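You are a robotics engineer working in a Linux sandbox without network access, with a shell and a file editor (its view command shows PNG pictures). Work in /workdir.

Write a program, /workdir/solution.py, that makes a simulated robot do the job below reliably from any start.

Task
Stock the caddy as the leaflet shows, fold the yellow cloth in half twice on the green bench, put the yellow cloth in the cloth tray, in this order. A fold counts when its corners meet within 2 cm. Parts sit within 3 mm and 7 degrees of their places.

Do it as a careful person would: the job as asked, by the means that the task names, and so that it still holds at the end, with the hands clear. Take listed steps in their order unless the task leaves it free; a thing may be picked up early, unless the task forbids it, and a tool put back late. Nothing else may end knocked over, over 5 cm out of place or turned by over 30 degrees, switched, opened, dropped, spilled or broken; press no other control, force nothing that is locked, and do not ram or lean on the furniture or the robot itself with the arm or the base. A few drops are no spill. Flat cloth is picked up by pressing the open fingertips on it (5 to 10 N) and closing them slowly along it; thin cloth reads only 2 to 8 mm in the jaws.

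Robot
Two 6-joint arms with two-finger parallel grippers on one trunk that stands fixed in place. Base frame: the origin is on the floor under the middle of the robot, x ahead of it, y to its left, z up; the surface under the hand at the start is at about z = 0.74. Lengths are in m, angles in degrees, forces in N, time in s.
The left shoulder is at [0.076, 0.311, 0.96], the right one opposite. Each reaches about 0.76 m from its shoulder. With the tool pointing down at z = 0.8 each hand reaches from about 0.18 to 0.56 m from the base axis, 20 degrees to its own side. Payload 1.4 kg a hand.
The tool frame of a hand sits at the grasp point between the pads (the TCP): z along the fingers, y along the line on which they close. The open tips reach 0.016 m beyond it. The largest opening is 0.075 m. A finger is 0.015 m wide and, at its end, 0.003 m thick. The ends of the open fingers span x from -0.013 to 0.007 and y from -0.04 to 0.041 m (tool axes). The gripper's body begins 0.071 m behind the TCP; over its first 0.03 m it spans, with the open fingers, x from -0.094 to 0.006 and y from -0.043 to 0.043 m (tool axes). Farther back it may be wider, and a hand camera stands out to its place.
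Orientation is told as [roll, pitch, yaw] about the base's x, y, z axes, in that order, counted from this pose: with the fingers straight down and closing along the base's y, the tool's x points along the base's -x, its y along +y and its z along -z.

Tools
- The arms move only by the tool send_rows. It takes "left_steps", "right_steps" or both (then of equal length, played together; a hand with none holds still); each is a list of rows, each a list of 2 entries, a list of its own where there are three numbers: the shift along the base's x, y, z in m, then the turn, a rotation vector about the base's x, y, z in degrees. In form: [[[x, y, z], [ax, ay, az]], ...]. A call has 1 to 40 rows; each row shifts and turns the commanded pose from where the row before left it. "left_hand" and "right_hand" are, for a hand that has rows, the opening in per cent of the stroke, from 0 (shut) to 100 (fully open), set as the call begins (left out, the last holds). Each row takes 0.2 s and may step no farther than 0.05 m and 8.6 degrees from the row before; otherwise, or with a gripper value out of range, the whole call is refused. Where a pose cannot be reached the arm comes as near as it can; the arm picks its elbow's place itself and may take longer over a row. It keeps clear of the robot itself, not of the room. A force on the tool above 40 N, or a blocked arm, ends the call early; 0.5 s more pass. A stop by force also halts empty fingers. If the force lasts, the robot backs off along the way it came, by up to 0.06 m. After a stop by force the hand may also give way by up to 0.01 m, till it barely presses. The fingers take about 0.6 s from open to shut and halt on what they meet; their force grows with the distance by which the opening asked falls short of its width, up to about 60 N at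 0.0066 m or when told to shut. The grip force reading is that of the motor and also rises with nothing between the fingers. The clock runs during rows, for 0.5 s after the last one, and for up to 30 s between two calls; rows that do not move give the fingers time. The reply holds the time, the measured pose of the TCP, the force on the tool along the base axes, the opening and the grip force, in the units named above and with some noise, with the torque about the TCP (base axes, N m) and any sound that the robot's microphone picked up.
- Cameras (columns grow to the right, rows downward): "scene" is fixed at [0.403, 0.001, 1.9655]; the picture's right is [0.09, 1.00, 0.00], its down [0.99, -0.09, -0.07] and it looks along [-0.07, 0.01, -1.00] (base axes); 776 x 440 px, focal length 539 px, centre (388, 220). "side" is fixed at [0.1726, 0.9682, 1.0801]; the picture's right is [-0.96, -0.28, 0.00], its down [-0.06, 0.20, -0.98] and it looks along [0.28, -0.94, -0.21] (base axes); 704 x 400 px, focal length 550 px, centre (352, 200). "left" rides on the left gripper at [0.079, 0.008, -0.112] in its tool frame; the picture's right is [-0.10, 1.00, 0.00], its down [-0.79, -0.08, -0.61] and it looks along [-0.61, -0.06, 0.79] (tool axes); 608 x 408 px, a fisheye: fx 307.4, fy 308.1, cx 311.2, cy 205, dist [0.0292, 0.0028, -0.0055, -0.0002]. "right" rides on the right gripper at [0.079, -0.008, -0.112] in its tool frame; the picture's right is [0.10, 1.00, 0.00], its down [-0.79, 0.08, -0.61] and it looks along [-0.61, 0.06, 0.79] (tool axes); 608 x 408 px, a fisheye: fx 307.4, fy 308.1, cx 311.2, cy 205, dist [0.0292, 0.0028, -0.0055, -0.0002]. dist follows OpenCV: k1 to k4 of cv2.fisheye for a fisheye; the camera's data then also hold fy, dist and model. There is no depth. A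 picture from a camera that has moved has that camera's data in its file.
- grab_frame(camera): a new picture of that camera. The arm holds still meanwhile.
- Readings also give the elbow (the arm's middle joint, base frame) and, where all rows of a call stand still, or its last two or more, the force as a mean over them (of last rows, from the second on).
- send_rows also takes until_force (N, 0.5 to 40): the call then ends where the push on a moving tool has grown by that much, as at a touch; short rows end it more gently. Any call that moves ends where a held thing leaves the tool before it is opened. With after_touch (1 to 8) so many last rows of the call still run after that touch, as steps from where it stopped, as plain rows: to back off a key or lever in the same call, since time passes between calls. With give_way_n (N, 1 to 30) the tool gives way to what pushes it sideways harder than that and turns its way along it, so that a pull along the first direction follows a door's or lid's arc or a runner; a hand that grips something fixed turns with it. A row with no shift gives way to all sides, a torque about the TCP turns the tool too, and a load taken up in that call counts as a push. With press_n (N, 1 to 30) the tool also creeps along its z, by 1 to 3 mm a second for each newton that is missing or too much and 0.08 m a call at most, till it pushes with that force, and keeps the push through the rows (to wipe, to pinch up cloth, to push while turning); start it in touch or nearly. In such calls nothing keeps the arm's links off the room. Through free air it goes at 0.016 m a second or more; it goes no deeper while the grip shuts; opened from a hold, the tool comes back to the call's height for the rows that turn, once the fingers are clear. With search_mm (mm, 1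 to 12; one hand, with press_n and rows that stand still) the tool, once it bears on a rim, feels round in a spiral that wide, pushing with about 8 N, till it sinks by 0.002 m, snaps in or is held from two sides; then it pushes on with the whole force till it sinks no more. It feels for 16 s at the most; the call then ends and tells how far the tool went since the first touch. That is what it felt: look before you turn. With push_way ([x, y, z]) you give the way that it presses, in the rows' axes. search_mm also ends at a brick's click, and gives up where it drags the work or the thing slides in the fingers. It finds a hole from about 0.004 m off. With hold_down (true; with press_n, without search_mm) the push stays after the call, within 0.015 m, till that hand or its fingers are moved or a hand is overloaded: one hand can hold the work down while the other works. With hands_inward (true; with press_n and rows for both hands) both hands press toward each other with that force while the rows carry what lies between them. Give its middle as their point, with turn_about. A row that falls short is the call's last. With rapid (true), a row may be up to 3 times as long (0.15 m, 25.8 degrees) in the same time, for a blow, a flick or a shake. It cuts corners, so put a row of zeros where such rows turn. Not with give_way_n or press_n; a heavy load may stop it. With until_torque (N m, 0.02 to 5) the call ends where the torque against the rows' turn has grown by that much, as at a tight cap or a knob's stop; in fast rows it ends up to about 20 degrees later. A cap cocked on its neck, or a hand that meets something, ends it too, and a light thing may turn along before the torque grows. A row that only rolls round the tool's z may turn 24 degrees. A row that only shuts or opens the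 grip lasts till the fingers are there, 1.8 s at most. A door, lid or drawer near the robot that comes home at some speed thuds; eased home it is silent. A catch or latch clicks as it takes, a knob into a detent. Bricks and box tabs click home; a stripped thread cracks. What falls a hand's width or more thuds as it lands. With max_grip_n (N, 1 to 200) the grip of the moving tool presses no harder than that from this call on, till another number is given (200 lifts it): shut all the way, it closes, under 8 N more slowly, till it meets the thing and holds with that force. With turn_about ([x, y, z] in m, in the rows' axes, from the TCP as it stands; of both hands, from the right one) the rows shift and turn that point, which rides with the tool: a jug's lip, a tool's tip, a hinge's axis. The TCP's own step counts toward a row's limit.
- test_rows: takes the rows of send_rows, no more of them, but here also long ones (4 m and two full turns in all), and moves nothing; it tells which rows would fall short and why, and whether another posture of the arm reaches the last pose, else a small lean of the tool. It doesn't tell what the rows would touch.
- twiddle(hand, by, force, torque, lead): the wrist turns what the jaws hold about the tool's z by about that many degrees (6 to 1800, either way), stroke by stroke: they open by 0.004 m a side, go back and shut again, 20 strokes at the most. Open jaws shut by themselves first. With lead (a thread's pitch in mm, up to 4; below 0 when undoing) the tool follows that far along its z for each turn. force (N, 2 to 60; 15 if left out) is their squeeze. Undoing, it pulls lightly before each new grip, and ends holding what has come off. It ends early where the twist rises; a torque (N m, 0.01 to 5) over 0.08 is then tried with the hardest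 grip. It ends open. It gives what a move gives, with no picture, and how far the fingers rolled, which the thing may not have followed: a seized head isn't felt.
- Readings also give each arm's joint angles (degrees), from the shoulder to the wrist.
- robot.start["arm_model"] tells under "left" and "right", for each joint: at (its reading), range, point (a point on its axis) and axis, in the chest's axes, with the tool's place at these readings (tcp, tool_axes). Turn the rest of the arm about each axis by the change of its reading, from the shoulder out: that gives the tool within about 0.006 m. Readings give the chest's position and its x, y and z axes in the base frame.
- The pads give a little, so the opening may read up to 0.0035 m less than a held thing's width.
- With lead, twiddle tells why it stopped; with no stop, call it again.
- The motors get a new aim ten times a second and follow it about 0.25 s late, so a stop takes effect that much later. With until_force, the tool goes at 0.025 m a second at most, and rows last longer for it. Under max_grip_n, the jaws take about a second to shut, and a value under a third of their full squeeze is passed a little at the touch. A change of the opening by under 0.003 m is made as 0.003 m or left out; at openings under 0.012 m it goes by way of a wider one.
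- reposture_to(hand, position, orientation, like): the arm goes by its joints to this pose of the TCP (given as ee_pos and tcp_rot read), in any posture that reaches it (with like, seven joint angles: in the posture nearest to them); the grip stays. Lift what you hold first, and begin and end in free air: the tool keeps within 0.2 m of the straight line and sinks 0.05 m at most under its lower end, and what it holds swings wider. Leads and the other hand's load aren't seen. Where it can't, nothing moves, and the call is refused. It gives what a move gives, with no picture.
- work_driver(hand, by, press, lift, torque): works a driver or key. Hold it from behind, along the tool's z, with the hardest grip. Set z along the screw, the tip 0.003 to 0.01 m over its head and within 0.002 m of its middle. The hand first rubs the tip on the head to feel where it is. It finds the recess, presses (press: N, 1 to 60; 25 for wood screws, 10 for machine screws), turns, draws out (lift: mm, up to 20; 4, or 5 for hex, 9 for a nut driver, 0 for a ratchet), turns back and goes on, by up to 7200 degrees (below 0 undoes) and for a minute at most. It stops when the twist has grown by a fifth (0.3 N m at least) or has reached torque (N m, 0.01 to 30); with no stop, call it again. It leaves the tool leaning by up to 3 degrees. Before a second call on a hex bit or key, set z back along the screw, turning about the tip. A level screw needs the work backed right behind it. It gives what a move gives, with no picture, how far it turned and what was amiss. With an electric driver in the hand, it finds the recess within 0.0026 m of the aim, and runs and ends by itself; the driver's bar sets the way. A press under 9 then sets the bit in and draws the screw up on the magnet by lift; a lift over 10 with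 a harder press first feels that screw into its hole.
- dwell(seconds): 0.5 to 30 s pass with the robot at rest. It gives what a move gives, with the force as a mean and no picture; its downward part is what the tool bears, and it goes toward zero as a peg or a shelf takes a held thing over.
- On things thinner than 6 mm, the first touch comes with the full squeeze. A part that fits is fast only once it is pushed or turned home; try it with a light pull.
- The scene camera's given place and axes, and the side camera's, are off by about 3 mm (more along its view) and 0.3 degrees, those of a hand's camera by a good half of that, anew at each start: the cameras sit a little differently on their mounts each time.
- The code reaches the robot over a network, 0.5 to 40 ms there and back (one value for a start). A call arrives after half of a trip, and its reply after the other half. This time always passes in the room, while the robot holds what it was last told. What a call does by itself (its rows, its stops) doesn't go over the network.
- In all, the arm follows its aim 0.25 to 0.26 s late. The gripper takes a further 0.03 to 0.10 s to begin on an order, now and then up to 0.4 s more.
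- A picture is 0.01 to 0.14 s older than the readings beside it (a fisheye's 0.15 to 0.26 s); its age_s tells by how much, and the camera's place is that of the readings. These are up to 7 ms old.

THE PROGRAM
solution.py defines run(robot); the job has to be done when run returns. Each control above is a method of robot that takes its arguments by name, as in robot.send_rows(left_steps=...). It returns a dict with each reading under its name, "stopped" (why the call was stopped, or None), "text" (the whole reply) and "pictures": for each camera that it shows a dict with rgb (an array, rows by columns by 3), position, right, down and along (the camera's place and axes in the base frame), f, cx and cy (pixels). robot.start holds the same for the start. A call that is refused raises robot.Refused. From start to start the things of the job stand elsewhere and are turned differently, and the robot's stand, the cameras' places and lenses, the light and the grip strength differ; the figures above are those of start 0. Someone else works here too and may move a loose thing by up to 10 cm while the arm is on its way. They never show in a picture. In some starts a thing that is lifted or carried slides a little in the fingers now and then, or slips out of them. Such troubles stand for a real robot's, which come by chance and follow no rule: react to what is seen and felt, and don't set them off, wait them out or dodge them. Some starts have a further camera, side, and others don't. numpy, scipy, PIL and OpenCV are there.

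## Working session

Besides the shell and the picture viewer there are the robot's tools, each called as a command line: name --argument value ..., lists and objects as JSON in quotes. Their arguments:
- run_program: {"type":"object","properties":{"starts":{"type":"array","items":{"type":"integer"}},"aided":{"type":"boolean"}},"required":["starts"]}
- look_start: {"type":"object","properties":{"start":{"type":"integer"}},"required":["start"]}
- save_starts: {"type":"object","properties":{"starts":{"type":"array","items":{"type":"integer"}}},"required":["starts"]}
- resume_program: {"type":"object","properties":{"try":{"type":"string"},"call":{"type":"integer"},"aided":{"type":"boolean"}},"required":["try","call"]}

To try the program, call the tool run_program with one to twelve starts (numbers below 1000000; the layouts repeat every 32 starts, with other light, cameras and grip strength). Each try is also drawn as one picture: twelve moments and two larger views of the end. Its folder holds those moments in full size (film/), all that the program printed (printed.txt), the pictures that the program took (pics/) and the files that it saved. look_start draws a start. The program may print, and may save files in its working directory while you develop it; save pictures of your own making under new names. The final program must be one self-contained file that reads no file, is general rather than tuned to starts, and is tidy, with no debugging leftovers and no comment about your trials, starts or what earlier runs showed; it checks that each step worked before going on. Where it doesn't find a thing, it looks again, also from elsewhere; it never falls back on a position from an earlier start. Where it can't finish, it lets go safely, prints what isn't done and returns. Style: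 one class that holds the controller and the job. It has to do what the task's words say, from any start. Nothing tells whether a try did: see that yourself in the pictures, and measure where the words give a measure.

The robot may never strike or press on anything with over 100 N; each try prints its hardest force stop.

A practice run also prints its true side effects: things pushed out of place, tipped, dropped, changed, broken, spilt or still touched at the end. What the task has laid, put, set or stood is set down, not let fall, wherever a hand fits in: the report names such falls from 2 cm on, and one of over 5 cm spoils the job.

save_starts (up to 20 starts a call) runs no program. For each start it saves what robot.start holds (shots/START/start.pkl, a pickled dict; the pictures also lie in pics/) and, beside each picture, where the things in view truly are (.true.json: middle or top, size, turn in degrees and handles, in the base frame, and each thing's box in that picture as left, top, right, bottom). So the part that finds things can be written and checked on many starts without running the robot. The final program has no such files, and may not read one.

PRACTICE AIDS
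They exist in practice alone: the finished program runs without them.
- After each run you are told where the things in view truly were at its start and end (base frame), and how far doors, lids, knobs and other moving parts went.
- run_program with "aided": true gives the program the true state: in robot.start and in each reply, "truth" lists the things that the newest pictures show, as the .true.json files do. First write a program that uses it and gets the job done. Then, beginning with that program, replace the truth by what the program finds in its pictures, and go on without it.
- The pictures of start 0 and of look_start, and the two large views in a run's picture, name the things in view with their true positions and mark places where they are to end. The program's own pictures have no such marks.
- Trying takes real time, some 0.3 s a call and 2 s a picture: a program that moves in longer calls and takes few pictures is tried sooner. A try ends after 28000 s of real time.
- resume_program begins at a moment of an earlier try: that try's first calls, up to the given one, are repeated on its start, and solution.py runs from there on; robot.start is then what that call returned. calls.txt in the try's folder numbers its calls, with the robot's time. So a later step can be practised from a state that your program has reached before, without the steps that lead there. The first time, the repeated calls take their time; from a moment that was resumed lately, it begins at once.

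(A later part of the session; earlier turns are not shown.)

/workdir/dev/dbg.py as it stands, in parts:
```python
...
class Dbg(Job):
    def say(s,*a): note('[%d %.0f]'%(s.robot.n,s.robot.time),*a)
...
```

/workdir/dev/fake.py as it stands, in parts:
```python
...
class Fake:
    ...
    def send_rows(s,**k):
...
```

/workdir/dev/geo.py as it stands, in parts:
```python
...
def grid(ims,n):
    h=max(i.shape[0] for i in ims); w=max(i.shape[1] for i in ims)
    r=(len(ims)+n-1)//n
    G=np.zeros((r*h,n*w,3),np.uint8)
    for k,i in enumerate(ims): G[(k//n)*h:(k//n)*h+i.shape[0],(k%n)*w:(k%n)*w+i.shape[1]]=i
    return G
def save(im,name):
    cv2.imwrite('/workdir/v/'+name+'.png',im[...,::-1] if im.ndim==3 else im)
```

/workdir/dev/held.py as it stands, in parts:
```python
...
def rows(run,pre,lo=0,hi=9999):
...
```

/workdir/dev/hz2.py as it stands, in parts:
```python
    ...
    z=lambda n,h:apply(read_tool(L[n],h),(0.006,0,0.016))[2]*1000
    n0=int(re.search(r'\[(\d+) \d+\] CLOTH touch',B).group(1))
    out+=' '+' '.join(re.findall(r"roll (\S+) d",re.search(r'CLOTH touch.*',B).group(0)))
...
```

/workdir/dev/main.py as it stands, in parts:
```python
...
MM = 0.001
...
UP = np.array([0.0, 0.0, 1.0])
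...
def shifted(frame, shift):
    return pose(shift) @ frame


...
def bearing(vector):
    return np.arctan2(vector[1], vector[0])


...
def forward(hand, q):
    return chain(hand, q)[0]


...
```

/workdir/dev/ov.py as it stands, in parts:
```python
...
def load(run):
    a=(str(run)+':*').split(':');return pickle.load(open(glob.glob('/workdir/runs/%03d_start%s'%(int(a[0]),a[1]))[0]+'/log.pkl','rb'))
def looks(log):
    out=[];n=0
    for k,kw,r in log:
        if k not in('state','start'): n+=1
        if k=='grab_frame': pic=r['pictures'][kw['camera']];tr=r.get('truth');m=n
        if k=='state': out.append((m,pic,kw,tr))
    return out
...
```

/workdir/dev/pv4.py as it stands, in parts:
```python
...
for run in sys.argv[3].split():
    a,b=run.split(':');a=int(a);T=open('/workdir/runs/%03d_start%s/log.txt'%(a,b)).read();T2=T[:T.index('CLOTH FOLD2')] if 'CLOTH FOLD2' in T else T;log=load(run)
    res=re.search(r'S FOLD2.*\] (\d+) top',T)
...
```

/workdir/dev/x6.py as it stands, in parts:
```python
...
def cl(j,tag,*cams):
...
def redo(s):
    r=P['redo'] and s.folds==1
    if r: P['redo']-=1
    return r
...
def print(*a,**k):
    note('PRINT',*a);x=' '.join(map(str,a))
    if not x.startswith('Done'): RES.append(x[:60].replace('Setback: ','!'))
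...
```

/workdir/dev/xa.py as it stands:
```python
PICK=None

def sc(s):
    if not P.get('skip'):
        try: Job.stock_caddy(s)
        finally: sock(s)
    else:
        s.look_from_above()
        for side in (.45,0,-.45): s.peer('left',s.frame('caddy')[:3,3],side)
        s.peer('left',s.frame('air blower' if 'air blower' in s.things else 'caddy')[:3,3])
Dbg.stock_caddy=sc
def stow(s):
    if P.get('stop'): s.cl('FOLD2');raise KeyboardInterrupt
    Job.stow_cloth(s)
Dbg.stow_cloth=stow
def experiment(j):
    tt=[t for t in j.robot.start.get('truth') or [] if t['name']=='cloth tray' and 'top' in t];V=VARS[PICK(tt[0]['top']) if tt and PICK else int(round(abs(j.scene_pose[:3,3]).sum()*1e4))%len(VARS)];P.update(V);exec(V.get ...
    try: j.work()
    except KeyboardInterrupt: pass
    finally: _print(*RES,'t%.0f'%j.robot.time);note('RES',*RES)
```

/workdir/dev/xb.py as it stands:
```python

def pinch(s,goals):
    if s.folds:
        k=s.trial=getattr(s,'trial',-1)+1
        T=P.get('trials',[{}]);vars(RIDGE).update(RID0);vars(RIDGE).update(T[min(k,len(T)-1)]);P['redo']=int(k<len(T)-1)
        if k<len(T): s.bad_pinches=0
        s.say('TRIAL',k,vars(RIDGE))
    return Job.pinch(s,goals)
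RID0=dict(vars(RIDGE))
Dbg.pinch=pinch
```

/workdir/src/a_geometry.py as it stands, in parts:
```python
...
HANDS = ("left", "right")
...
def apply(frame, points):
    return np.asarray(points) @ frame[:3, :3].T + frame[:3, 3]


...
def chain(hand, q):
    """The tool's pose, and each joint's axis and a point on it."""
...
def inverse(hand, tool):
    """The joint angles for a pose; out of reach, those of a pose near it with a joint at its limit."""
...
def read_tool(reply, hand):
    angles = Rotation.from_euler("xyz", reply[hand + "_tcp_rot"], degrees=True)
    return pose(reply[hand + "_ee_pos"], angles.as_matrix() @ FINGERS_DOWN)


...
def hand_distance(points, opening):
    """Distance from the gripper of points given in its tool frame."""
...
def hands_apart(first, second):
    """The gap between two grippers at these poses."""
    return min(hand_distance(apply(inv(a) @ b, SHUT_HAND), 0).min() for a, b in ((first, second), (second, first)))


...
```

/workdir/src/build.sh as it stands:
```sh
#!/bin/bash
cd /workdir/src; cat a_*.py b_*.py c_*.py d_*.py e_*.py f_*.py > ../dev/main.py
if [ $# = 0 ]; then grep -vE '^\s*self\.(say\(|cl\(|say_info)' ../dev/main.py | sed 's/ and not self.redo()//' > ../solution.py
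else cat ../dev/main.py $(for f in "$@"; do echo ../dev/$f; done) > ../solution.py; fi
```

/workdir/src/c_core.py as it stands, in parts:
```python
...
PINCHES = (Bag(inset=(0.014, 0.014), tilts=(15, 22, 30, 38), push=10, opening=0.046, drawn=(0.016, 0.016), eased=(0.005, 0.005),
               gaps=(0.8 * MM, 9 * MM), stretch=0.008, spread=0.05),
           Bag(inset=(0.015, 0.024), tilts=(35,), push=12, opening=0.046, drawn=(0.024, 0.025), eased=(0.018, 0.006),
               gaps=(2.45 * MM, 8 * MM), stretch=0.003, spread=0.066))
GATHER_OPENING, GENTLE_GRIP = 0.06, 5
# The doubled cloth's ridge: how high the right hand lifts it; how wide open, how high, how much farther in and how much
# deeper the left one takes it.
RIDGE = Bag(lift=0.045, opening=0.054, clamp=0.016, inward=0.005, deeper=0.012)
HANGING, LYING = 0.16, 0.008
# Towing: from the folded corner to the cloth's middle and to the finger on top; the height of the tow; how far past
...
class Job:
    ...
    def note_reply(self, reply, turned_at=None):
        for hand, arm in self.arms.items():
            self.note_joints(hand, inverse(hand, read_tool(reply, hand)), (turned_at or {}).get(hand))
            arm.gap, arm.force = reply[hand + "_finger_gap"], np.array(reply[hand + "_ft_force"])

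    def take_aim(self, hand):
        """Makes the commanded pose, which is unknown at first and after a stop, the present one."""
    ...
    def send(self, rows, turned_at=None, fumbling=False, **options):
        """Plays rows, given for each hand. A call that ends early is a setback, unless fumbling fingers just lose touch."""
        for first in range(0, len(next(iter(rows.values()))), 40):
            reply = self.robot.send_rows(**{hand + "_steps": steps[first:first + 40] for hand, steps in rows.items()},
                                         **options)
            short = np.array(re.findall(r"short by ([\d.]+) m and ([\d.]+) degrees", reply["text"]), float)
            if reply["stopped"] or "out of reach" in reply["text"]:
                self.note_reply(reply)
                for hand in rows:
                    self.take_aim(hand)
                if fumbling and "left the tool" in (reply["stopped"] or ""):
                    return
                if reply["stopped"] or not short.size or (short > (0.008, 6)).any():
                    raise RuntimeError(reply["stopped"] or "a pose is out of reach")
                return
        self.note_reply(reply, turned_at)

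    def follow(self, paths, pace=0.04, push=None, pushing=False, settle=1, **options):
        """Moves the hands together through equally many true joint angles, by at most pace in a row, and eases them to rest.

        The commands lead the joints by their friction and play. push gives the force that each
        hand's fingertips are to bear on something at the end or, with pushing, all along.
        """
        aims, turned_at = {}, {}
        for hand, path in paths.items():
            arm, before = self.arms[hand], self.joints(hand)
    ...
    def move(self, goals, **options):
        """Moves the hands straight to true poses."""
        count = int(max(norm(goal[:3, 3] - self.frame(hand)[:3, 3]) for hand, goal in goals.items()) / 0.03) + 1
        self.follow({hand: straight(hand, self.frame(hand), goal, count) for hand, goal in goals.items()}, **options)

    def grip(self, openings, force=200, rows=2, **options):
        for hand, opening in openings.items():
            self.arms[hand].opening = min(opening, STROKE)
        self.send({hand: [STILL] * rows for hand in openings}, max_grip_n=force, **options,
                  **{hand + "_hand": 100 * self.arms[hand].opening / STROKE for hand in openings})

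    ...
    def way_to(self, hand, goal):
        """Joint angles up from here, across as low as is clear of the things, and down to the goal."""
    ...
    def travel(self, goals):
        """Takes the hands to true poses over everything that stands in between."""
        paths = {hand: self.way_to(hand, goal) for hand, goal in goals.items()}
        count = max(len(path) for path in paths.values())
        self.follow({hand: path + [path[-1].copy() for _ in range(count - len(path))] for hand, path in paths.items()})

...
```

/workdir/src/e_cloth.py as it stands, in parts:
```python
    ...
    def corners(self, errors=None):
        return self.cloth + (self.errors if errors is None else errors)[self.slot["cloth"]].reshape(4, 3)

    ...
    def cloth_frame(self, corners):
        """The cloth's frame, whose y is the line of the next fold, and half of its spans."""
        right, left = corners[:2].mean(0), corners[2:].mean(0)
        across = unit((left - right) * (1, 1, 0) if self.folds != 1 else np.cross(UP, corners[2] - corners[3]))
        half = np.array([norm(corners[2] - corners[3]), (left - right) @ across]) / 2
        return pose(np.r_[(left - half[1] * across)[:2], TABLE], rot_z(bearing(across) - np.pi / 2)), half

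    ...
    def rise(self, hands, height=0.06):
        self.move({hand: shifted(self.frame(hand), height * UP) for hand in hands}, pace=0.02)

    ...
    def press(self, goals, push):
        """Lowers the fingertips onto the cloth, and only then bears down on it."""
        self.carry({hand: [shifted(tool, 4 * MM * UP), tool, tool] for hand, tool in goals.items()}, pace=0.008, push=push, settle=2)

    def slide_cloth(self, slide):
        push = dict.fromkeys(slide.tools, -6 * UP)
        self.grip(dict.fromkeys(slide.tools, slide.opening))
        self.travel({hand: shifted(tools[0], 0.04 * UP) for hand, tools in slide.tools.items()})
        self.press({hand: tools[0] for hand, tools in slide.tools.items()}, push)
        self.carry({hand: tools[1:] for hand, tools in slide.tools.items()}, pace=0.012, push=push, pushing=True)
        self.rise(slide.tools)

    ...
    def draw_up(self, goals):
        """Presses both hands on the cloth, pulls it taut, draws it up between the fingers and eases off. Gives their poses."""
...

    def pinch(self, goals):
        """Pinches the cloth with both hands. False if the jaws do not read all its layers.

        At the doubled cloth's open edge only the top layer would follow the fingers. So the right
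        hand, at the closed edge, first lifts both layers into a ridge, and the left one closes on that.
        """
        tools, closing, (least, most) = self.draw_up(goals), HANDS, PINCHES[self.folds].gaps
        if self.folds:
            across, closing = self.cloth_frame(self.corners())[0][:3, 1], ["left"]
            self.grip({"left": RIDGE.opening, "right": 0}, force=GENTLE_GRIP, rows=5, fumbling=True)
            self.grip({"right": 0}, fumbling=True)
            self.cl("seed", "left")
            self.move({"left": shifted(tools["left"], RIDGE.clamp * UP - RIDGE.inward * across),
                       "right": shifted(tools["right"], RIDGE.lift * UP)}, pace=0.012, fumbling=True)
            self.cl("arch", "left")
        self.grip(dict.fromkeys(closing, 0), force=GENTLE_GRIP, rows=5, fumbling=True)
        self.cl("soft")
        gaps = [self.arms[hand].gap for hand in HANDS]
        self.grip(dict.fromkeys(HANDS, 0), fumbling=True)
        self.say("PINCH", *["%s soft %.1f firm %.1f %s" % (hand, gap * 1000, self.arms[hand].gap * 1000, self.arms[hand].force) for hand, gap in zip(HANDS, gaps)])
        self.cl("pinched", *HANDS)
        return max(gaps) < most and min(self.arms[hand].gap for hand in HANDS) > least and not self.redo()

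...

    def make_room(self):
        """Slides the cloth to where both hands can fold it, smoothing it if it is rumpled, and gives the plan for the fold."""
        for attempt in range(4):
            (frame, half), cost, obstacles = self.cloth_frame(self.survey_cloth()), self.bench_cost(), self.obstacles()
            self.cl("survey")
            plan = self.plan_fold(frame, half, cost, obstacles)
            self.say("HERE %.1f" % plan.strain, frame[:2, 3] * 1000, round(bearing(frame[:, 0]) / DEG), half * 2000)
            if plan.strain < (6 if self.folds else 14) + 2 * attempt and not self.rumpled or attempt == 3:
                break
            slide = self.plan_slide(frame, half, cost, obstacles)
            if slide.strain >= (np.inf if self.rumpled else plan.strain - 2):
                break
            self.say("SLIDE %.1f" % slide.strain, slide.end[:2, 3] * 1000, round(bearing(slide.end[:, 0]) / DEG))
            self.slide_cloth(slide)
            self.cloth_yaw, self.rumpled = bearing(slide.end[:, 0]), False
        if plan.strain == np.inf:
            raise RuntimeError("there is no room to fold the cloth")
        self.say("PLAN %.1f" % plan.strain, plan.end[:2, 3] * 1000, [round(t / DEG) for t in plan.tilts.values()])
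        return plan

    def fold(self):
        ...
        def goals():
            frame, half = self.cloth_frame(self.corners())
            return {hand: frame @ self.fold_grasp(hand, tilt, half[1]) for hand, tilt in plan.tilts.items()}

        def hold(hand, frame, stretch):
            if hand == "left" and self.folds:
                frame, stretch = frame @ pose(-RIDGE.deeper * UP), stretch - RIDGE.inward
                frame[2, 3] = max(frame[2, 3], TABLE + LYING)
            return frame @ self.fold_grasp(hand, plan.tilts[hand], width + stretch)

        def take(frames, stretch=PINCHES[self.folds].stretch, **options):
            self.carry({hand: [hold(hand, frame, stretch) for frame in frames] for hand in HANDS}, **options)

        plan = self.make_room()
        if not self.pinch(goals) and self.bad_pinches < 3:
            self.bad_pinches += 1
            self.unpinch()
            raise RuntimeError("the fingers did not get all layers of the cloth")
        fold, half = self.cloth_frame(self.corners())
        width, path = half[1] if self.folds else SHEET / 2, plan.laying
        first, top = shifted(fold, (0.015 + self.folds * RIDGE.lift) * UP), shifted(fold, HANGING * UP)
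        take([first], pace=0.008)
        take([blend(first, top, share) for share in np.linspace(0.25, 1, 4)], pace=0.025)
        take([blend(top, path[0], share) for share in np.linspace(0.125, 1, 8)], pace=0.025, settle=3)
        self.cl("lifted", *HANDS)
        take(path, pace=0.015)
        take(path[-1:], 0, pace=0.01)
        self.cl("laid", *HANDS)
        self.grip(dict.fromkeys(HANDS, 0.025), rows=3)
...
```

```bash
cd /workdir/dev; cat > cal.py <<'E'
import sys,glob,pickle
exec(open('/workdir/src/a_geometry.py').read())
np.set_printoptions(precision=1,suppress=True,linewidth=200)
a,b=sys.argv[1].split(':');L=[x for x in pickle.load(open('/workdir/runs/%03d_start%s/log.pkl'%(int(a),b),'rb')) if x[0]!='state']
for n in range(int(sys.argv[2]),int(sys.argv[3])):
    k,kw,r=L[n]
    if k=='grab_frame': print(n,k,kw);continue
    o={x:(round(v,1) if isinstance(v,float) else v) for x,v in kw.items() if 'steps' not in x and x not in('position','orientation')}
    print(n,k[:6],o,[(x[0],len(v),(np.sum(v,0)*[[1000],[1]]).round().astype(int).tolist()) for x,v in kw.items() if 'steps' in x],*['%s %s %s g%.1f F%s'%(h[0],(np.array(r[h+'_ee_pos'])*1000).round().astype(int),np.round(r[h+'_tcp_rot']).astype(int),r[h+'_finger_gap']*1000,np.round(r[h+'_ft_force']).astype(int)) for h in HANDS],(r['stopped'] or '')[:50])
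E
OMP_NUM_THREADS=1 python cal.py 54:1027 130 149; OMP_NUM_THREADS=1 python cal.py 54:995 135 149
```

```text
130 send_r {} [('l', 3, [[-2, -10, -8], [0, 0, -1]]), ('r', 3, [[-8, 11, 12], [0, 0, 1]])] l [439  61 757] [ -2 -34 -81] g60.1 F[0 2 7] r [451 -36 775] [ -4 -36  98] g3.5 F[ 2  0 -2] 
131 grab_frame {'camera': 'left'}
132 send_r {'max_grip_n': 5, 'left_hand': 0.0} [('l', 5, [[0, 0, 0], [0, 0, 0]])] l [439  59 757] [ -2 -34 -81] g4.3 F[0 2 7] r [451 -36 776] [ -4 -36  98] g3.5 F[ 1 -1 -2] 
133 send_r {'max_grip_n': 200, 'left_hand': 0.0, 'right_hand': 0.0} [('l', 2, [[0, 0, 0], [0, 0, 0]]), ('r', 2, [[0, 0, 0], [0, 0, 0]])] l [439  59 757] [ -2 -34 -82] g3.5 F[0 1 6] r [451 -35 776] [ -4 -36  98] g3.5 F[ 0  0 -1] 
134 grab_frame {'camera': 'left'}
135 grab_frame {'camera': 'right'}
136 send_r {} [('l', 5, [[-1, 0, -4], [0, 0, 0]]), ('r', 5, [[-5, -3, -26], [-1, 2, 0]])] l [439  59 757] [ -2 -34 -82] g3.5 F[-1  2  7] r [451 -35 768] [ -4 -36  98] g3.5 F[-3  0  4] 
137 send_r {'max_grip_n': 200, 'left_hand': 32.0, 'right_hand': 33.3} [('l', 3, [[0, 0, 0], [0, 0, 0]]), ('r', 3, [[0, 0, 0], [0, 0, 0]])] l [439  59 757] [ -2 -34 -82] g24.2 F[-2  1  7] r [450 -35 765] [ -3 -36  98] g24.6 F[-2 -1  2] 
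138 send_r {} [('l', 4, [[-25, 18, -38], [4, 5, 0]]), ('r', 4, [[-15, -14, -27], [-4, 3, 0]])] l [440  58 754] [ -2 -34 -81] g24.6 F[-4  3 23] r [450 -36 762] [ -3 -36  98] g24.6 F[-2 -2 10] 
139 send_r {'max_grip_n': 200, 'left_hand': 88.0, 'right_hand': 88.0} [('l', 4, [[0, 0, 0], [0, 0, 0]]), ('r', 4, [[0, 0, 0], [0, 0, 0]])] l [450  54 755] [ -1 -36 -82] g65.9 F[ 1  3 19] r [452 -35 766] [ -4 -36  98] g65.9 F[0 0 1] 
140 repost {'hand': 'right'} [] l [450  54 755] [ -1 -36 -81] g65.9 F[ 1  2 19] r [452 -35 766] [ -4 -36  98] g65.9 F[0 0 2] 
141 send_r {} [('l', 5, [[1, -3, 56], [0, 0, 0]]), ('r', 5, [[1, 2, 56], [0, -1, 0]])] l [419  70 761] [ -6 -29 -79] g65.9 F[ 4 -3  2] r [450 -35 812] [ -3 -36  98] g66.3 F[ 0  0 -2] 
142 grab_frame {'camera': 'left'}
143 send_r {'max_grip_n': 200, 'left_hand': 87.9} [('l', 3, [[0, 0, 0], [0, 0, 0]])] l [419  70 761] [ -6 -29 -79] g65.9 F[ 5 -2  2] r [450 -35 812] [ -3 -36  98] g66.3 F[-1  0 -2] 
144 send_r {} [('l', 5, [[-29, 16, 17], [5, 5, 0]])] l [377  96 766] [-13 -20 -76] g65.9 F[ 4 -2  0] r [450 -35 812] [ -3 -36  98] g66.3 F[ 0  0 -2] 
145 send_r {'max_grip_n': 200, 'right_hand': 88.4} [('r', 3, [[0, 0, 0], [0, 0, 0]])] l [377  96 766] [-13 -20 -76] g65.9 F[ 4 -1  0] r [450 -35 812] [ -3 -36  98] g66.3 F[ 0  0 -2] 
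146 send_r {} [('r', 4, [[-2, -1, 56], [0, 1, 0]])] l [377  96 766] [-13 -20 -76] g65.9 F[ 3 -1 -1] r [449 -36 867] [ -2 -36  97] g66.3 F[ 0  0 -2] 
147 send_r {} [('l', 40, [[-324, 458, 150], [25, 20, 162]]), ('r', 40, [[-247, -453, 97], [-14, 24, -146]])] l [ 47 562 916] [-6  1 88] g65.9 F[0 4 1] r [ 207 -489  974] [  0 -13 -51] g66.3 F[ 2 -1  1] 
148 send_r {} [('l', 1, [[0, 0, 0], [0, 0, 0]]), ('r', 1, [[0, 0, 0], [0, 0, 0]])] l [ 47 561 916] [-6  1 88] g65.9 F[0 2 0] r [ 207 -489  974] [  0 -13 -51] g66.3 F[ 2 -1  1] 
135 send_r {'max_grip_n': 200, 'left_hand': 0.0, 'right_hand': 0.0} [('l', 2, [[0, 0, 0], [0, 0, 0]]), ('r', 2, [[0, 0, 0], [0, 0, 0]])] l [436  62 760] [ -1 -34 -83] g4.0 F[2 0 0] r [449 -29 778] [ -4 -37  98] g3.3 F[ 2  0 -1] 
136 grab_frame {'camera': 'left'}
137 grab_frame {'camera': 'right'}
138 send_r {} [('l', 5, [[-4, 1, -13], [0, 1, 0]]), ('r', 5, [[-6, -4, -29], [-1, 1, 0]])] l [437  61 759] [ -1 -34 -83] g4.0 F[-1  1  4] r [448 -29 767] [ -5 -37  98] g3.3 F[-2  0  2] 
139 send_r {'max_grip_n': 200, 'left_hand': 32.0, 'right_hand': 33.3} [('l', 3, [[0, 0, 0], [0, 0, 0]]), ('r', 3, [[0, 0, 0], [0, 0, 0]])] l [437  61 758] [ -1 -34 -83] g24.1 F[0 1 3] r [448 -29 766] [ -4 -37  98] g25.1 F[-1 -1  2] 
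140 send_r {} [('l', 3, [[-17, 14, -26], [4, 3, 0]]), ('r', 3, [[-16, -14, -28], [-4, 3, 0]])] l [437  62 756] [ -1 -33 -83] g24.1 F[-2  2 14] r [448 -30 763] [ -4 -37  98] g25.1 F[-1 -1 10] 
141 send_r {'max_grip_n': 200, 'left_hand': 88.0, 'right_hand': 88.0} [('l', 4, [[0, 0, 0], [0, 0, 0]]), ('r', 4, [[0, 0, 0], [0, 0, 0]])] l [443  59 757] [  1 -34 -84] g65.7 F[-1  2 10] r [449 -28 766] [ -5 -37  98] g65.7 F[1 0 0] 
142 repost {'hand': 'right'} [] l [443  59 757] [  1 -34 -84] g65.7 F[-2  2 10] r [450 -28 766] [ -5 -37  98] g65.7 F[-1  0  1] 
143 send_r {} [('l', 5, [[3, -3, 57], [0, -1, 0]]), ('r', 5, [[1, 2, 56], [0, -1, 0]])] l [417  74 776] [ -5 -30 -80] g66.0 F[ 2  0 -1] r [447 -28 812] [ -4 -37  98] g65.7 F[ 1  0 -1] 
144 grab_frame {'camera': 'left'}
145 send_r {'max_grip_n': 200, 'left_hand': 88.0} [('l', 3, [[0, 0, 0], [0, 0, 0]])] l [417  74 776] [ -5 -30 -80] g66.0 F[ 2 -1 -1] r [447 -28 812] [ -4 -37  98] g65.7 F[ 0  0 -1] 
146 send_r {} [('l', 7, [[-26, 15, 29], [4, 5, 0]])] l [388  91 802] [-11 -24 -78] g66.0 F[-1  2  0] r [448 -28 812] [ -4 -37  98] g65.7 F[ 0  0 -1] 
147 send_r {'max_grip_n': 200, 'right_hand': 87.6} [('r', 3, [[0, 0, 0], [0, 0, 0]])] l [388  91 803] [-10 -24 -78] g66.0 F[ 0  1 -2] r [448 -28 812] [ -4 -37  98] g65.7 F[ 0  0 -3] 
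148 send_r {} [('r', 4, [[-2, -1, 56], [0, 0, 0]])] l [388  91 803] [-10 -24 -78] g66.0 F[ 0  0 -3] r [447 -28 868] [ -4 -37  97] g65.7 F[ 0  0 -2] 
```

```bash
cd /workdir/dev; cat > pv5.py <<'E'
# python pv5.py hand "tags" "run:start:trial ..." box cols
from ov import *
import re
ims=[];hand,tags=sys.argv[1],sys.argv[2].split();x0,y0,x1,y1=eval(sys.argv[4])
cols=int(sys.argv[5]);k_=1280/cols/(x1-x0)
for run in sys.argv[3].split():
    a,b,t=run.split(':');a=int(a);T=open('/workdir/runs/%03d_start%s/log.txt'%(a,b)).read();T2=T[T.index('TRIAL '+t):];log=load('%d:%s'%(a,b))
    for tag in tags:
      n1=int(re.findall(r'\[(\d+) \d+\] CLOTH '+tag,T2)[0]);n=0
      for k,kw,r in log:
        if k not in('state','start'): n+=1
        if k=='grab_frame' and n in(n1-1,n1) and kw['camera']==hand:
            im=cv2.resize(r['pictures'][hand]['rgb'][y0:y1,x0:x1],None,fx=k_,fy=k_,interpolation=cv2.INTER_CUBIC);im=np.ascontiguousarray((255*(im/255.)**.55).astype(np.uint8))
            cv2.putText(im,'%s %s'%(run,tag),(3,14),0,.5,(255,0,0),1);ims.append(im)
geo.save(geo.grid(ims,cols),'a')
E
OMP_NUM_THREADS=1 timeout 300 python pv5.py left "arch pinched" "54:1031:0 54:1053:0 54:1021:0 54:999:0 54:1026:0 54:962:0 54:963:0 54:967:0 54:989:0 54:995:0 54:963:2 54:1021:2" "(214,70,414,220)" 6
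```

```text
(no output)
```

View /workdir/v/a.png

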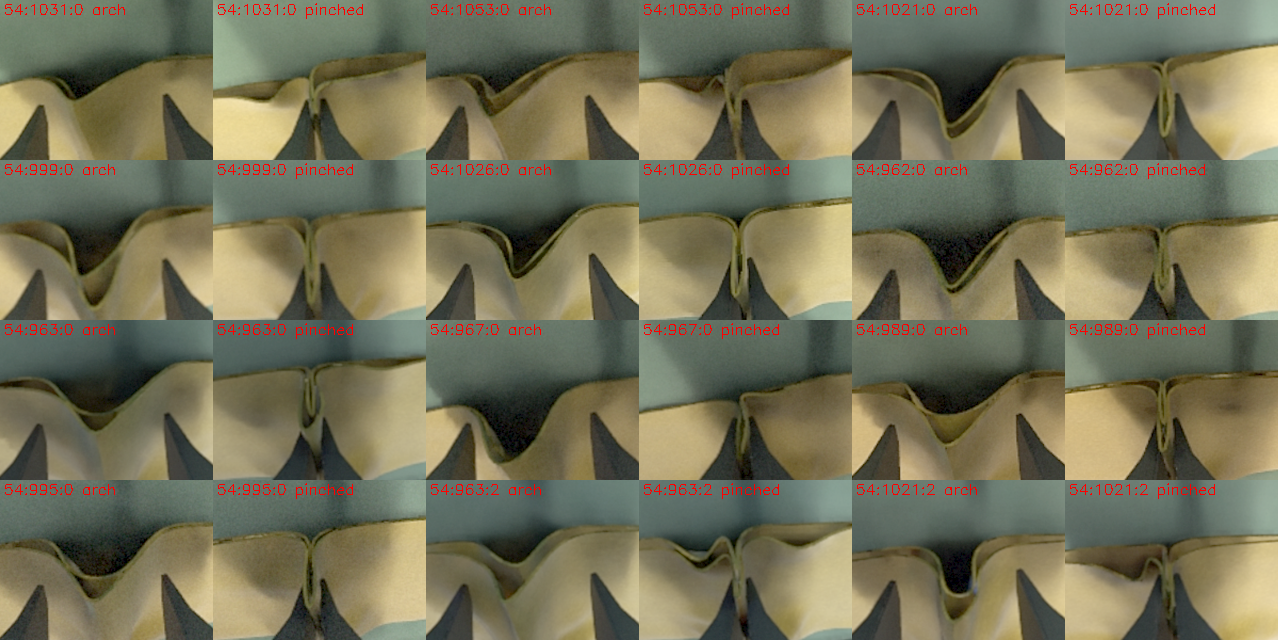

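```bash
cd /workdir/dev; grep -n "def hands_apart" -B2 -A14 ../src/a_geometry.py; grep -n "def arm_hulls" -A22 ../src/a_geometry.py; grep -n "^HAND_BOXES" -A8 ../src/a_geometry.py; grep -n "def body_margin" -A12 ../src/a_geometry.py; grep -n "def strain_of" -A22 ../src/a_geometry.py; grep -n "^def forward" -B25 -A28 ../src/a_geometry.py; grep -h "other arm" ../runs/0[345]*/log.txt | cut -c1-170 | sort | uniq -c | sort -rn | head -20;  grep -l "other arm" ../runs/0[345]*/log.txt
```

```text
223-
224-
225:def hands_apart(first, second):
226-    """The gap between two grippers at these poses."""
227-    return min(hand_distance(apply(inv(a) @ b, SHUT_HAND), 0).min() for a, b in ((first, second), (second, first)))
228-
229-
230-def strain_of(hand, tool, opening, obstacles):
231-    """How awkward a pose of a hand is; infinite if it is out of reach or too tight."""
232-    heights = apply(tool, hand_corners(opening))[:, 2] - TABLE
233-    aloof = body_margin(hand, tool)
234-    if heights.min() < 2 * MM or aloof <= 0:
235-        return np.inf
236-    q = inverse(hand, tool)
237-    margin = min(joint_margin(q), joint_margin(inverse(hand, shifted(tool, 0.04 * UP))))
238-    if margin < 1.5 * DEG:
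239-        return np.inf
249:def arm_hulls(hand, q, opening):
250-    """Corners of convex pieces that together cover an arm, in the base frame."""
251-    tool, _, joints = chain(hand, q)
252-    cube = lattice(*[(-0.04, 0.04)] * 3) @ rot_z(q[0]).T
253-    return ([apply(tool, hull) for hull in hand_hulls(opening)]
254-            + [np.r_[start + cube, end + cube] for start, end in zip(joints[1:4], joints[2:5])])
255-
256-
257-# ---------------------------------------------------------------- the things
258-
259-def solid(profile, at=(0, 0), half=None, bore=None, marks=None):
260-    """An upright solid from its (radius, height) profile: round, or a box grown by the radius.
261-
262-    marks lists the profile's corners that show as lines even where they are not on the outline.
263-    """
264-    return Bag(profile=np.array(profile) * MM, at=np.array(at) * MM, marks=marks,
265-               half=None if half is None else np.array(half) * MM, bore=None if bore is None else bore * MM)
266-
267-
268-def distance(shape, points):
269-    """Roughly the signed distance of points from a shape, which is a list of solids."""
270-    nearest = np.full(points.shape[:-1], np.inf)
271-    for part in shape:
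181:HAND_BOXES = np.array([[[-97, -50, -108], [7, 50, -64]],
182-                       [[-80, -36, -215], [-8, 36, -108]],
183-                       [[7, -19, -135], [91, 19, -100]]])
184-HAND_CAMERA = np.array([0.079, 0.0, -0.112])
185-
186-
187-def hand_distance(points, opening):
188-    """Distance from the gripper of points given in its tool frame."""
189-    points = points / MM
199:def body_margin(hand, tool):
200-    """How far the hand's camera and fingers stay outside the zone round the robot's own body."""
201-    margins = []
202-    for point, keep_off in ((apply(tool, HAND_CAMERA), 0.0), (tool[:3, 3], -0.02)):
203-        margins += [max(point[0] - 0.195, point[2] - 0.935) - keep_off,
204-                    norm(point[:2] - SHOULDER[hand][:2]) - 0.115, norm(point[:2]) - 0.17]
205-    back = apply(tool, lattice((-0.09,), (-0.045, 0.045), (-0.07, -0.215)))
206-    return min(*margins, np.max([back[:, 0] - 0.14, abs(back[:, 1]) - 0.17, back[:, 2] - 0.96], 0).min())
207-
208-
209-def hand_hulls(opening):
210-    """Corners of convex pieces that together cover the gripper, in its tool frame."""
211-    hulls = [lattice(*box.T) for box in HAND_BOXES]
230:def strain_of(hand, tool, opening, obstacles):
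231-    """How awkward a pose of a hand is; infinite if it is out of reach or too tight."""
232-    heights = apply(tool, hand_corners(opening))[:, 2] - TABLE
233-    aloof = body_margin(hand, tool)
234-    if heights.min() < 2 * MM or aloof <= 0:
235-        return np.inf
236-    q = inverse(hand, tool)
237-    margin = min(joint_margin(q), joint_margin(inverse(hand, shifted(tool, 0.04 * UP))))
238-    if margin < 1.5 * DEG:
239-        return np.inf
240-    near = obstacles[norm(obstacles - tool[:3, 3], axis=1) < 0.2]
241-    room = min(hand_distance(apply(inv(tool), near), opening).min(initial=1), heights[:8 * len(HAND_BOXES)].min())
242-    if room < MM:
243-        return np.inf
244-    sight = np.linspace(apply(tool, HAND_CAMERA), tool[:3, 3] - 0.03 * UP, 12)[:-2]
245-    blocked = norm(near[:, None] - sight, axis=2).min(initial=1) < 12 * MM
246-    return (10 * MM / room) ** 2 + (12 * MM / aloof) ** 2 + (8 * DEG / margin) ** 2 + blocked + norm(q[4:]) ** 2 / 2
247-
248-
249-def arm_hulls(hand, q, opening):
250-    """Corners of convex pieces that together cover an arm, in the base frame."""
251-    tool, _, joints = chain(hand, q)
252-    cube = lattice(*[(-0.04, 0.04)] * 3) @ rot_z(q[0]).T
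103-SHOULDER_LINK, UPPER_ARM, FOREARM, WRIST_LINK = 0.02, 0.264, (0.245, 0.06), 0.0739
104-WRIST_TO_TCP = np.array([0.044, 0.0, 0.1663])
105-FINGERS_DOWN = np.diag([-1.0, 1.0, -1.0])
106-JOINT_LOW = np.array([-140, -80, -66, -84, -84, -114]) * DEG
107-JOINT_HIGH = np.array([140, 114, 82, 84, 84, 114]) * DEG
108-JOINT_LAG = np.array([0.25, 0.65, 0.45, 0.45, 0.35, 0.3]) * DEG
109-JOINT_STIFFNESS = np.array([80.0, 80.0, 80.0, 10.0, 10.0, 10.0])
110-STROKE = 0.075
111-FINGER_TIP = 0.016
112-
113-
114-def chain(hand, q):
115-    """The tool's pose, and each joint's axis and a point on it."""
116-    base = rot_z(q[0])
117-    pitch = base @ rot_y(q[1] + q[2] + q[3])
118-    shoulder = SHOULDER[hand] + SHOULDER_LINK * base[:, 0]
119-    elbow = shoulder + UPPER_ARM * (base @ rot_y(q[1]))[:, 2]
120-    knuckle = elbow + base @ rot_y(q[1] + q[2]) @ (FOREARM[0], 0, FOREARM[1])
121-    wrist = knuckle + WRIST_LINK * pitch[:, 0]
122-    rotation = pitch @ rot_z(q[4]) @ rot_x(q[5]) @ rot_y(np.pi / 2)
123-    axes = [UP, base[:, 1], base[:, 1], base[:, 1], pitch[:, 2], rotation[:, 2]]
124-    points = [SHOULDER[hand], shoulder, elbow, knuckle, wrist, wrist]
125-    return pose(wrist + rotation @ WRIST_TO_TCP, rotation), np.array(axes), np.array(points)
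126-
127-
128:def forward(hand, q):
129-    return chain(hand, q)[0]
130-
131-
132-def levers(hand, q, point):
133-    """How a point that rides with the tool moves with each joint, one row a joint."""
134-    tool, axes, points = chain(hand, q)
135-    return np.cross(axes, apply(tool, point) - points)
136-
137-
138-def inverse(hand, tool):
139-    """The joint angles for a pose; out of reach, those of a pose near it with a joint at its limit."""
140-    wrist = apply(tool, -WRIST_TO_TCP) - SHOULDER[hand]
141-    azimuth = bearing(wrist)
142-    r = rot_z(-azimuth) @ tool[:3, :3] @ rot_y(-np.pi / 2)
143-    pitch = np.arctan2(-r[2, 0], r[0, 0])
144-    out = norm(wrist[:2]) - SHOULDER_LINK - WRIST_LINK * np.cos(pitch)
145-    up = wrist[2] + WRIST_LINK * np.sin(pitch)
146-    fore, crook = np.hypot(*FOREARM), np.arctan2(*FOREARM)
147-    bend = np.arccos(np.clip((out ** 2 + up ** 2 - UPPER_ARM ** 2 - fore ** 2) / (2 * UPPER_ARM * fore), -1, 1))
148-    elbow = np.clip(bend - crook, JOINT_LOW[2], JOINT_HIGH[2])
149-    shoulder = np.arctan2(out, up) - np.arctan2(fore * np.sin(elbow + crook), UPPER_ARM + fore * np.cos(elbow + crook))
150-    return np.clip([azimuth, shoulder, elbow, wrap(pitch - shoulder - elbow), np.arcsin(np.clip(r[1, 0], -1, 1)),
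151-                    np.arctan2(-r[1, 2], r[1, 1])], JOINT_LOW, JOINT_HIGH)
152-
153-
154-def joint_margin(q):
155-    return min((q - JOINT_LOW).min(), (JOINT_HIGH - q).min())
156-
      2     TEXT send_rows None ['left hand out of reach, approached as far as the arm can: row 32 (row 32: the arm would meet the other arm; short by 0.021 m and 4.0 degrees)']
      2     TEXT send_rows None ['left hand out of reach, approached as far as the arm can: row 31 (row 31: the arm would meet the other arm; short by 0.027 m and 5.0 degrees)']
      2     TEXT send_rows None ['left hand out of reach, approached as far as the arm can: row 31 (row 31: the arm would meet the other arm; short by 0.026 m and 5.0 degrees)']
      2     TEXT send_rows None ['left hand out of reach, approached as far as the arm can: row 31 (row 31: the arm would meet the other arm; short by 0.021 m and 4.0 degrees)']
      1 PRINT Setback: stopped in row 3 (left hand): the arm was blocked (arm near the other arm); the commanded pose is now the measured one.
      1     TEXT send_rows stopped in row 3 (left hand): the arm was blocked (arm near the other arm); the commanded pose is now the measured one ['stops so far: 1', 'stopped in 
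      1     TEXT send_rows None ['left hand out of reach, approached as far as the arm can: row 37 (row 37: the arm would meet the other arm; short by 0.008 m and 1.0 degrees)']
      1     TEXT send_rows None ['left hand out of reach, approached as far as the arm can: row 32 (row 32: the arm would meet the other arm; short by 0.026 m and 5.0 degrees)']
      1     TEXT send_rows None ['left hand out of reach, approached as far as the arm can: row 31 (row 31: the arm would meet the other arm; short by 0.022 m and 4.0 degrees)']
      1     TEXT send_rows None ['left hand out of reach, approached as far as the arm can: row 1 (row 1: the arm would meet the other arm; short by 0.015 m and 0.0 degrees)', 's
../runs/054_start1053/log.txt
../runs/054_start989/log.txt
../runs/054_start995/log.txt
```

```bash
cd /workdir/dev; cat > apart.py <<'E'
import sys,glob,pickle
exec(open('/workdir/src/a_geometry.py').read())
np.set_printoptions(precision=0,suppress=True,linewidth=200)
def line(h,T):
    _,_,j=chain(h,inverse(h,T));p=np.r_[j[2:5],[apply(T,(-0.044,0,-0.09))]]
    return np.concatenate([np.linspace(a,b,6) for a,b in zip(p,p[1:])])
for d in sorted(glob.glob('/workdir/runs/054_*'))+sorted(glob.glob('/workdir/runs/051_*'))[:6]:
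    L=[x for x in pickle.load(open(d+'/log.pkl','rb')) if x[0]=='send_rows'];rows=[]
    for k,kw,r in L:
        T={h:read_tool(r,h) for h in HANDS}
        if norm((T['left']-T['right'])[:3,3])>.3: continue
        D=norm(line('left',T['left'])[:,None]-line('right',T['right']),axis=2);i=np.unravel_index(D.argmin(),D.shape)
        hl=min(hand_distance(apply(inv(T[a]),line(b,T[b])),0).min() for a,b in(HANDS,HANDS[::-1]))
        rows.append((round(D.min()*1000),int(i[0]),int(i[1]),round(hl*1000),round(hands_apart(*T.values())*1000),'other arm' in r['text']))
    print(d[-12:],sorted(r for r in rows if not r[-1])[:2],'hl',min(r[3] for r in rows if not r[-1]),'ha',min(r[4] for r in rows if not r[-1]),[r for r in rows if r[-1]][:2])
E
OMP_NUM_THREADS=1 timeout 500 python apart.py;  OMP_NUM_THREADS=1 python cal.py 54:989 157 160;OMP_NUM_THREADS=1 python cal.py 54:995 153 160
```

```text
54_start1021 [(126, 17, 17, 67, 3, False), (126, 17, 17, 67, 3, False)] hl 65 ha 3 []
54_start1026 [(122, 17, 17, 65, -4, False), (122, 17, 17, 65, -4, False)] hl 57 ha -4 []
54_start1027 [(120, 17, 17, 61, -1, False), (122, 17, 17, 62, 1, False)] hl 55 ha -1 []
54_start1031 [(130, 17, 17, 72, 2, False), (131, 17, 17, 73, 4, False)] hl 68 ha 2 []
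54_start1053 [(112, 17, 13, 37, 4, False), (114, 17, 13, 39, 4, False)] hl 37 ha 2 [(116, 17, 13, 41, 3, True), (114, 17, 13, 39, 6, True)]
054_start962 [(125, 17, 17, 66, -2, False), (126, 17, 17, 68, 0, False)] hl 61 ha -2 []
054_start963 [(123, 17, 17, 63, 1, False), (123, 17, 17, 65, -4, False)] hl 57 ha -4 []
054_start967 [(133, 17, 17, 75, 6, False), (133, 17, 17, 75, 6, False)] hl 67 ha 6 []
054_start989 [(117, 17, 9, 44, 4, False), (117, 17, 9, 44, 4, False)] hl 42 ha 0 [(118, 17, 13, 43, 1, True), (118, 17, 13, 43, 2, True)]
054_start994 [(121, 17, 17, 63, -3, False), (122, 17, 17, 64, -4, False)] hl 59 ha -4 []
054_start995 [(122, 17, 17, 63, -2, False), (122, 17, 17, 63, 0, False)] hl 56 ha -2 [(138, 14, 13, 71, 18, True), (138, 14, 13, 71, 18, True)]
054_start999 [(128, 17, 17, 70, 3, False), (129, 17, 17, 70, 3, False)] hl 66 ha 2 []
051_start741 [(115, 17, 17, 57, -4, False), (115, 17, 17, 57, -4, False)] hl 57 ha -8 []
051_start744 [(129, 17, 17, 70, 6, False), (129, 17, 17, 70, 8, False)] hl 66 ha 6 []
051_start749 [(129, 17, 17, 70, 2, False), (131, 17, 17, 72, 4, False)] hl 65 ha 2 []
051_start753 [(120, 17, 17, 58, -7, False), (120, 17, 17, 58, -7, False)] hl 58 ha -7 []
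051_start756 [(145, 17, 17, 86, 18, False), (145, 17, 17, 86, 18, False)] hl 86 ha 18 []
051_start757 [(122, 17, 17, 63, -4, False), (122, 17, 17, 64, -4, False)] hl 63 ha -4 []
157 send_r {'max_grip_n': 200, 'left_hand': 0.0, 'right_hand': 0.0} [('l', 2, [[0, 0, 0], [0, 0, 0]]), ('r', 2, [[0, 0, 0], [0, 0, 0]])] l [105 531 974] [ -2 -12  80] g0.0 F[0 0 1] r [ 205 -484  980] [ -1 -10 -51] g0.0 F[-1  0 -2] 
158 send_r {} [('l', 36, [[195, -552, -181], [13, -6, -172]]), ('r', 36, [[289, 454, -189], [-13, -17, 114]])] l [373  72 840] [ 11 -18 -73] g0.0 F[ 0 -1  0] r [491 -34 797] [-18 -25  69] g0.0 F[ 0  0 -1] 
159 repost {'hand': 'left'} [] l [373  72 840] [ 11 -18 -73] g0.0 F[ 0  0 -1] r [491 -34 797] [-18 -25  69] g0.0 F[-3 -2  1] 
153 send_r {'max_grip_n': 200, 'left_hand': 0.0, 'right_hand': 0.0} [('l', 2, [[0, 0, 0], [0, 0, 0]]), ('r', 2, [[0, 0, 0], [0, 0, 0]])] l [ 72 546 944] [-3 -4 86] g0.0 F[-1  2  0] r [ 209 -486  974] [  1 -12 -51] g0.0 F[ 0  0 -1] 
154 send_r {} [('l', 40, [[265, -494, -184], [10, -12, -157]]), ('r', 40, [[343, 548, -173], [-16, -18, 120]])] l [384 147 782] [  6 -11 -53] g0.0 F[0 0 2] r [552  61 806] [-21 -27  76] g0.0 F[-2 -1  0] 
155 repost {'hand': 'left'} [] l [384 148 783] [  6 -11 -53] g0.0 F[ 0 -1  0] r [552  61 806] [-21 -27  77] g0.0 F[-5 -3  0] 
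156 repost {'hand': 'right'} [] l [384 148 783] [  6 -11 -53] g0.0 F[0 0 0] r [553  61 807] [-21 -27  76] g0.0 F[-2 -2 -1] 
157 send_r {} [('l', 27, [[-40, -99, -49], [2, -5, -22]]), ('r', 27, [[-23, -27, -90], [-4, 7, 0]])] l [384 144 783] [  6 -11 -53] g0.0 F[ 0  0 -2] r [553  59 804] [-21 -27  76] g0.0 F[-2 -2  0] stopped in row 3 (left hand): the arm was blocked 
158 repost {'hand': 'left'} [] l [384 144 783] [  6 -11 -53] g0.0 F[-1  0  0] r [553  59 804] [-21 -27  76] g0.0 F[-2 -1  0] 
159 repost {'hand': 'right'} [] l [384 144 783] [  6 -11 -53] g0.0 F[-1  0  0] r [553  59 804] [-21 -27  76] g0.0 F[4 2 1] 
```

```bash
cd /workdir; python - <<'E'
import re
p='/workdir/src/e_cloth.py';s=open(p).read()
def rep(a,b):
    global s
    assert s.count(a)==1,a
    s=s.replace(a,b)
a=s.index('    def pinch(self, goals):');b=s.index('    def make_room(self):')
s=s[:a]+'''    def raise_ridge(self, tools):
        """Pinches the doubled cloth at its closed edge, lifts both layers into a ridge, and sets the left hand astride that.

        Pinched flat at the open edge, only the top layer would follow the fingers.
        """
        self.grip({"left": RIDGE.opening, "right": 0}, force=GENTLE_GRIP, rows=5, fumbling=True)
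        self.grip({"right": 0}, fumbling=True)
        self.cl("seed")
        astride = shifted(tools["left"], self.cloth_frame(self.corners())[0][:3, :3] @ RIDGE.clamp)
        for height in RIDGE.heights:
            self.move({"left": astride, "right": shifted(tools["right"], height * UP)}, pace=0.012, fumbling=True)
        self.cl("arch", "left")

    def pinch(self, goals):
        """Pinches the cloth with both hands, and lets it go again if the jaws do not read all its layers."""
        tools, (least, most) = self.draw_up(goals), PINCHES[self.folds].gaps
        if self.folds:
            self.raise_ridge(tools)
        self.grip(dict.fromkeys(["left"] if self.folds else HANDS, 0), force=GENTLE_GRIP, rows=5, fumbling=True)
        self.cl("soft")
        gaps = [self.arms[hand].gap for hand in HANDS]
        self.grip(dict.fromkeys(HANDS, 0), fumbling=True)
        self.say("PINCH", *["%s soft %.1f firm %.1f %s" % (hand, gap * 1000, self.arms[hand].gap * 1000, self.arms[hand].force) for hand, gap in zip(HANDS, gaps)])
        self.cl("pinched", *HANDS)
        held = max(gaps) < most and min(self.arms[hand].gap for hand in HANDS) > least and not self.redo()
        if not held and self.bad_pinches < 4:
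            self.bad_pinches += 1
            self.unpinch(tools)
            raise RuntimeError("the fingers did not get all layers of the cloth")

    def unpinch(self, tools):
        """Undoes a pinch: the fingers press where they did before, and spread the cloth out as they open."""
        pinch, self.rumpled = PINCHES[self.folds], self.folds > 0
        self.move({hand: shifted(tool, 8 * MM * UP) for hand, tool in tools.items()}, pace=0.012, fumbling=True)
        self.grip(dict(zip(HANDS, pinch.drawn)), rows=3, fumbling=True)
        self.press(tools, dict.fromkeys(HANDS, -pinch.push / 2 * UP))
        self.grip(dict.fromkeys(HANDS, pinch.spread), rows=4)
        self.rise(HANDS, 0.05)
        self.cl("undone", "left")

'''+s[b:]
rep('''        if not self.pinch(goals) and self.bad_pinches < 3:
            self.bad_pinches += 1
            self.unpinch()
            raise RuntimeError("the fingers did not get all layers of the cloth")
''','''        self.pinch(goals)
''')
rep("stretch - RIDGE.inward","stretch + RIDGE.clamp[1]")
rep("self.folds * RIDGE.lift)","self.folds * RIDGE.heights[-1])")
rep('''            self.slide_cloth(slide)
            self.cloth_yaw, self.rumpled = bearing(slide.end[:, 0]), False
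''','''            self.rumpled = False
            self.slide_cloth(slide)
            self.cloth_yaw = bearing(slide.end[:, 0])
''')
rep('''        self.travel({hand: shifted(tools[0], 0.04 * UP) for hand, tools in slide.tools.items()})
''','''        for hand, tools in slide.tools.items():
            self.travel({hand: shifted(tools[0], 0.04 * UP)})
''')
open(p,'w').write(s)
p='/workdir/src/c_core.py';s=open(p).read()
a=s.index("# The doubled cloth's ridge");b=s.index('HANGING, LYING')
s=s[:a]+'''# The doubled cloth's ridge: the heights to which the right hand takes it; how wide open the left one goes astride it,
# where from the place of its press, and how much deeper it then holds it.
RIDGE = Bag(heights=(0.045,), opening=0.054, clamp=(-0.005, -0.005, 0.016), deeper=0.012)
'''+s[b:]
a=s.index("        for first in range(0, len(next(iter(rows.values()))), 40):");b=s.index('    def follow(')
s=s[:a]+'''        count = len(next(iter(rows.values())))
        for first in range(0, count, 40):
            reply = self.robot.send_rows(**{hand + "_steps": steps[first:first + 40] for hand, steps in rows.items()},
                                         **options)
            if reply["stopped"] or "out of reach" in reply["text"]:
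                short = np.array(re.findall(r"short by ([\\d.]+) m and ([\\d.]+) degrees", reply["text"]), float)
                cut_off = reply["stopped"] or first + 40 < count or not short.size or (short > (0.008, 6)).any()
                self.note_reply(reply)
                for hand in rows:
                    if cut_off or f"{hand} hand out of reach" in reply["text"]:
                        self.take_aim(hand)
                if cut_off and not (fumbling and "left the tool" in (reply["stopped"] or "")):
                    raise RuntimeError(reply["stopped"] or "a pose is out of reach")
                return
        self.note_reply(reply, turned_at)

'''+s[b:]
rep('''        paths = {hand: self.way_to(hand, goal) for hand, goal in goals.items()}
''','''        for hand in goals:
            if norm((self.arms[hand].aim - forward(hand, self.arms[hand].q))[:3, 3]) > 0.022:
                self.take_aim(hand)
        paths = {hand: self.way_to(hand, goal) for hand, goal in goals.items()}
''')
open(p,'w').write(s)
E
grep -h "out of reach" runs/0[345]*/log.txt | sed 's/[0-9.]\+/N/g' | cut -c1-220 | sort | uniq -c | sort -rn | head; grep -h "TEXT send_rows stopped" runs/0[45]*/log.txt | sed 's/[0-9.]\+/N/g' | cut -c1-170 | sort | uniq -c | sort -rn | head
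cat > dev/v_.py <<'E'

B=dict(skip=1,stop=1)
X=dict(heights=(.045,));Y=dict(heights=(.057,.036))
VARS=[dict(B,name='XY',trials=[X,Y]),dict(B,name='YX',trials=[Y,X])]
PICK=lambda t:int(t[1]<-0.28)
E
cd src; ./build.sh dbg.py x6.py xa.py xb.py v_.py; cd ../dev;OMP_NUM_THREADS=1 timeout 300 python fake.py 29 2>&1 | tail -8
```

```text
     29     TEXT send_rows None ["left hand out of reach, approached as far as the arm can: row N (row N: the arm would meet the robot's body; short by N m and N degrees)"]
     27 PRINT Setback: a pose is out of reachN
     16 [N N] << pick ('finger cot jar',) FAILED a pose is out of reach
     15     raise RuntimeError(reply["stopped"] or "a pose is out of reach")
     13     TEXT send_rows None ["right hand out of reach, approached as far as the arm can: row N (row N: the arm would meet the robot's body; short by N m and N degrees)"]
     11     TEXT send_rows None ['left hand out of reach, approached as far as the arm can: row N (row N: the arm would meet the other arm; short by N m and N degrees)']
     11     TEXT send_rows None ["right hand out of reach, approached as far as the arm can: row N (row N: the arm can't take that pose from this posture; short by N m and N degrees)"]
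      2 RES T !the fingers did not get all layers of the clothN !the fingers did not get all layers of the clothN !a pose is out of reachN !a pose is out of reachN !a pose is out of reachN !a pose is out of reachN !a pose is out
      2     TEXT send_rows None ["left hand out of reach, approached as far as the arm can: row N (row N: the arm can't take that pose from this posture; short by N m and N degrees)"]
      1 RuntimeError: right hand out of reach, approached as far as the arm can: row N (row N: the arm can't take that pose from this posture; short by N m and N degrees)
     12     TEXT send_rows stopped in row N (left hand): the held thing left the tool; the commanded pose is now the measured one ['stopped in row N (left hand): the held thing l
      9     TEXT send_rows stopped in row N (right hand): the held thing left the tool; the commanded pose is now the measured one ['stopped in row N (right hand): the held thing
      1     TEXT send_rows stopped in row N (left hand): the held thing left the tool; the commanded pose is now the measured one ['stops so far: N', 'stopped in row N (left hand
      1     TEXT send_rows stopped in row N (left hand): the arm was blocked; the commanded pose is now the measured one ['stops so far: N', 'stopped in row N (left hand): the ar
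      1     TEXT send_rows stopped in row N (left hand): the arm was blocked (arm near the other arm); the commanded pose is now the measured one ['stops so far: N', 'stopped in 
XY !the fingers did not get all layers of the cloth. FOLD2 408 t278
```

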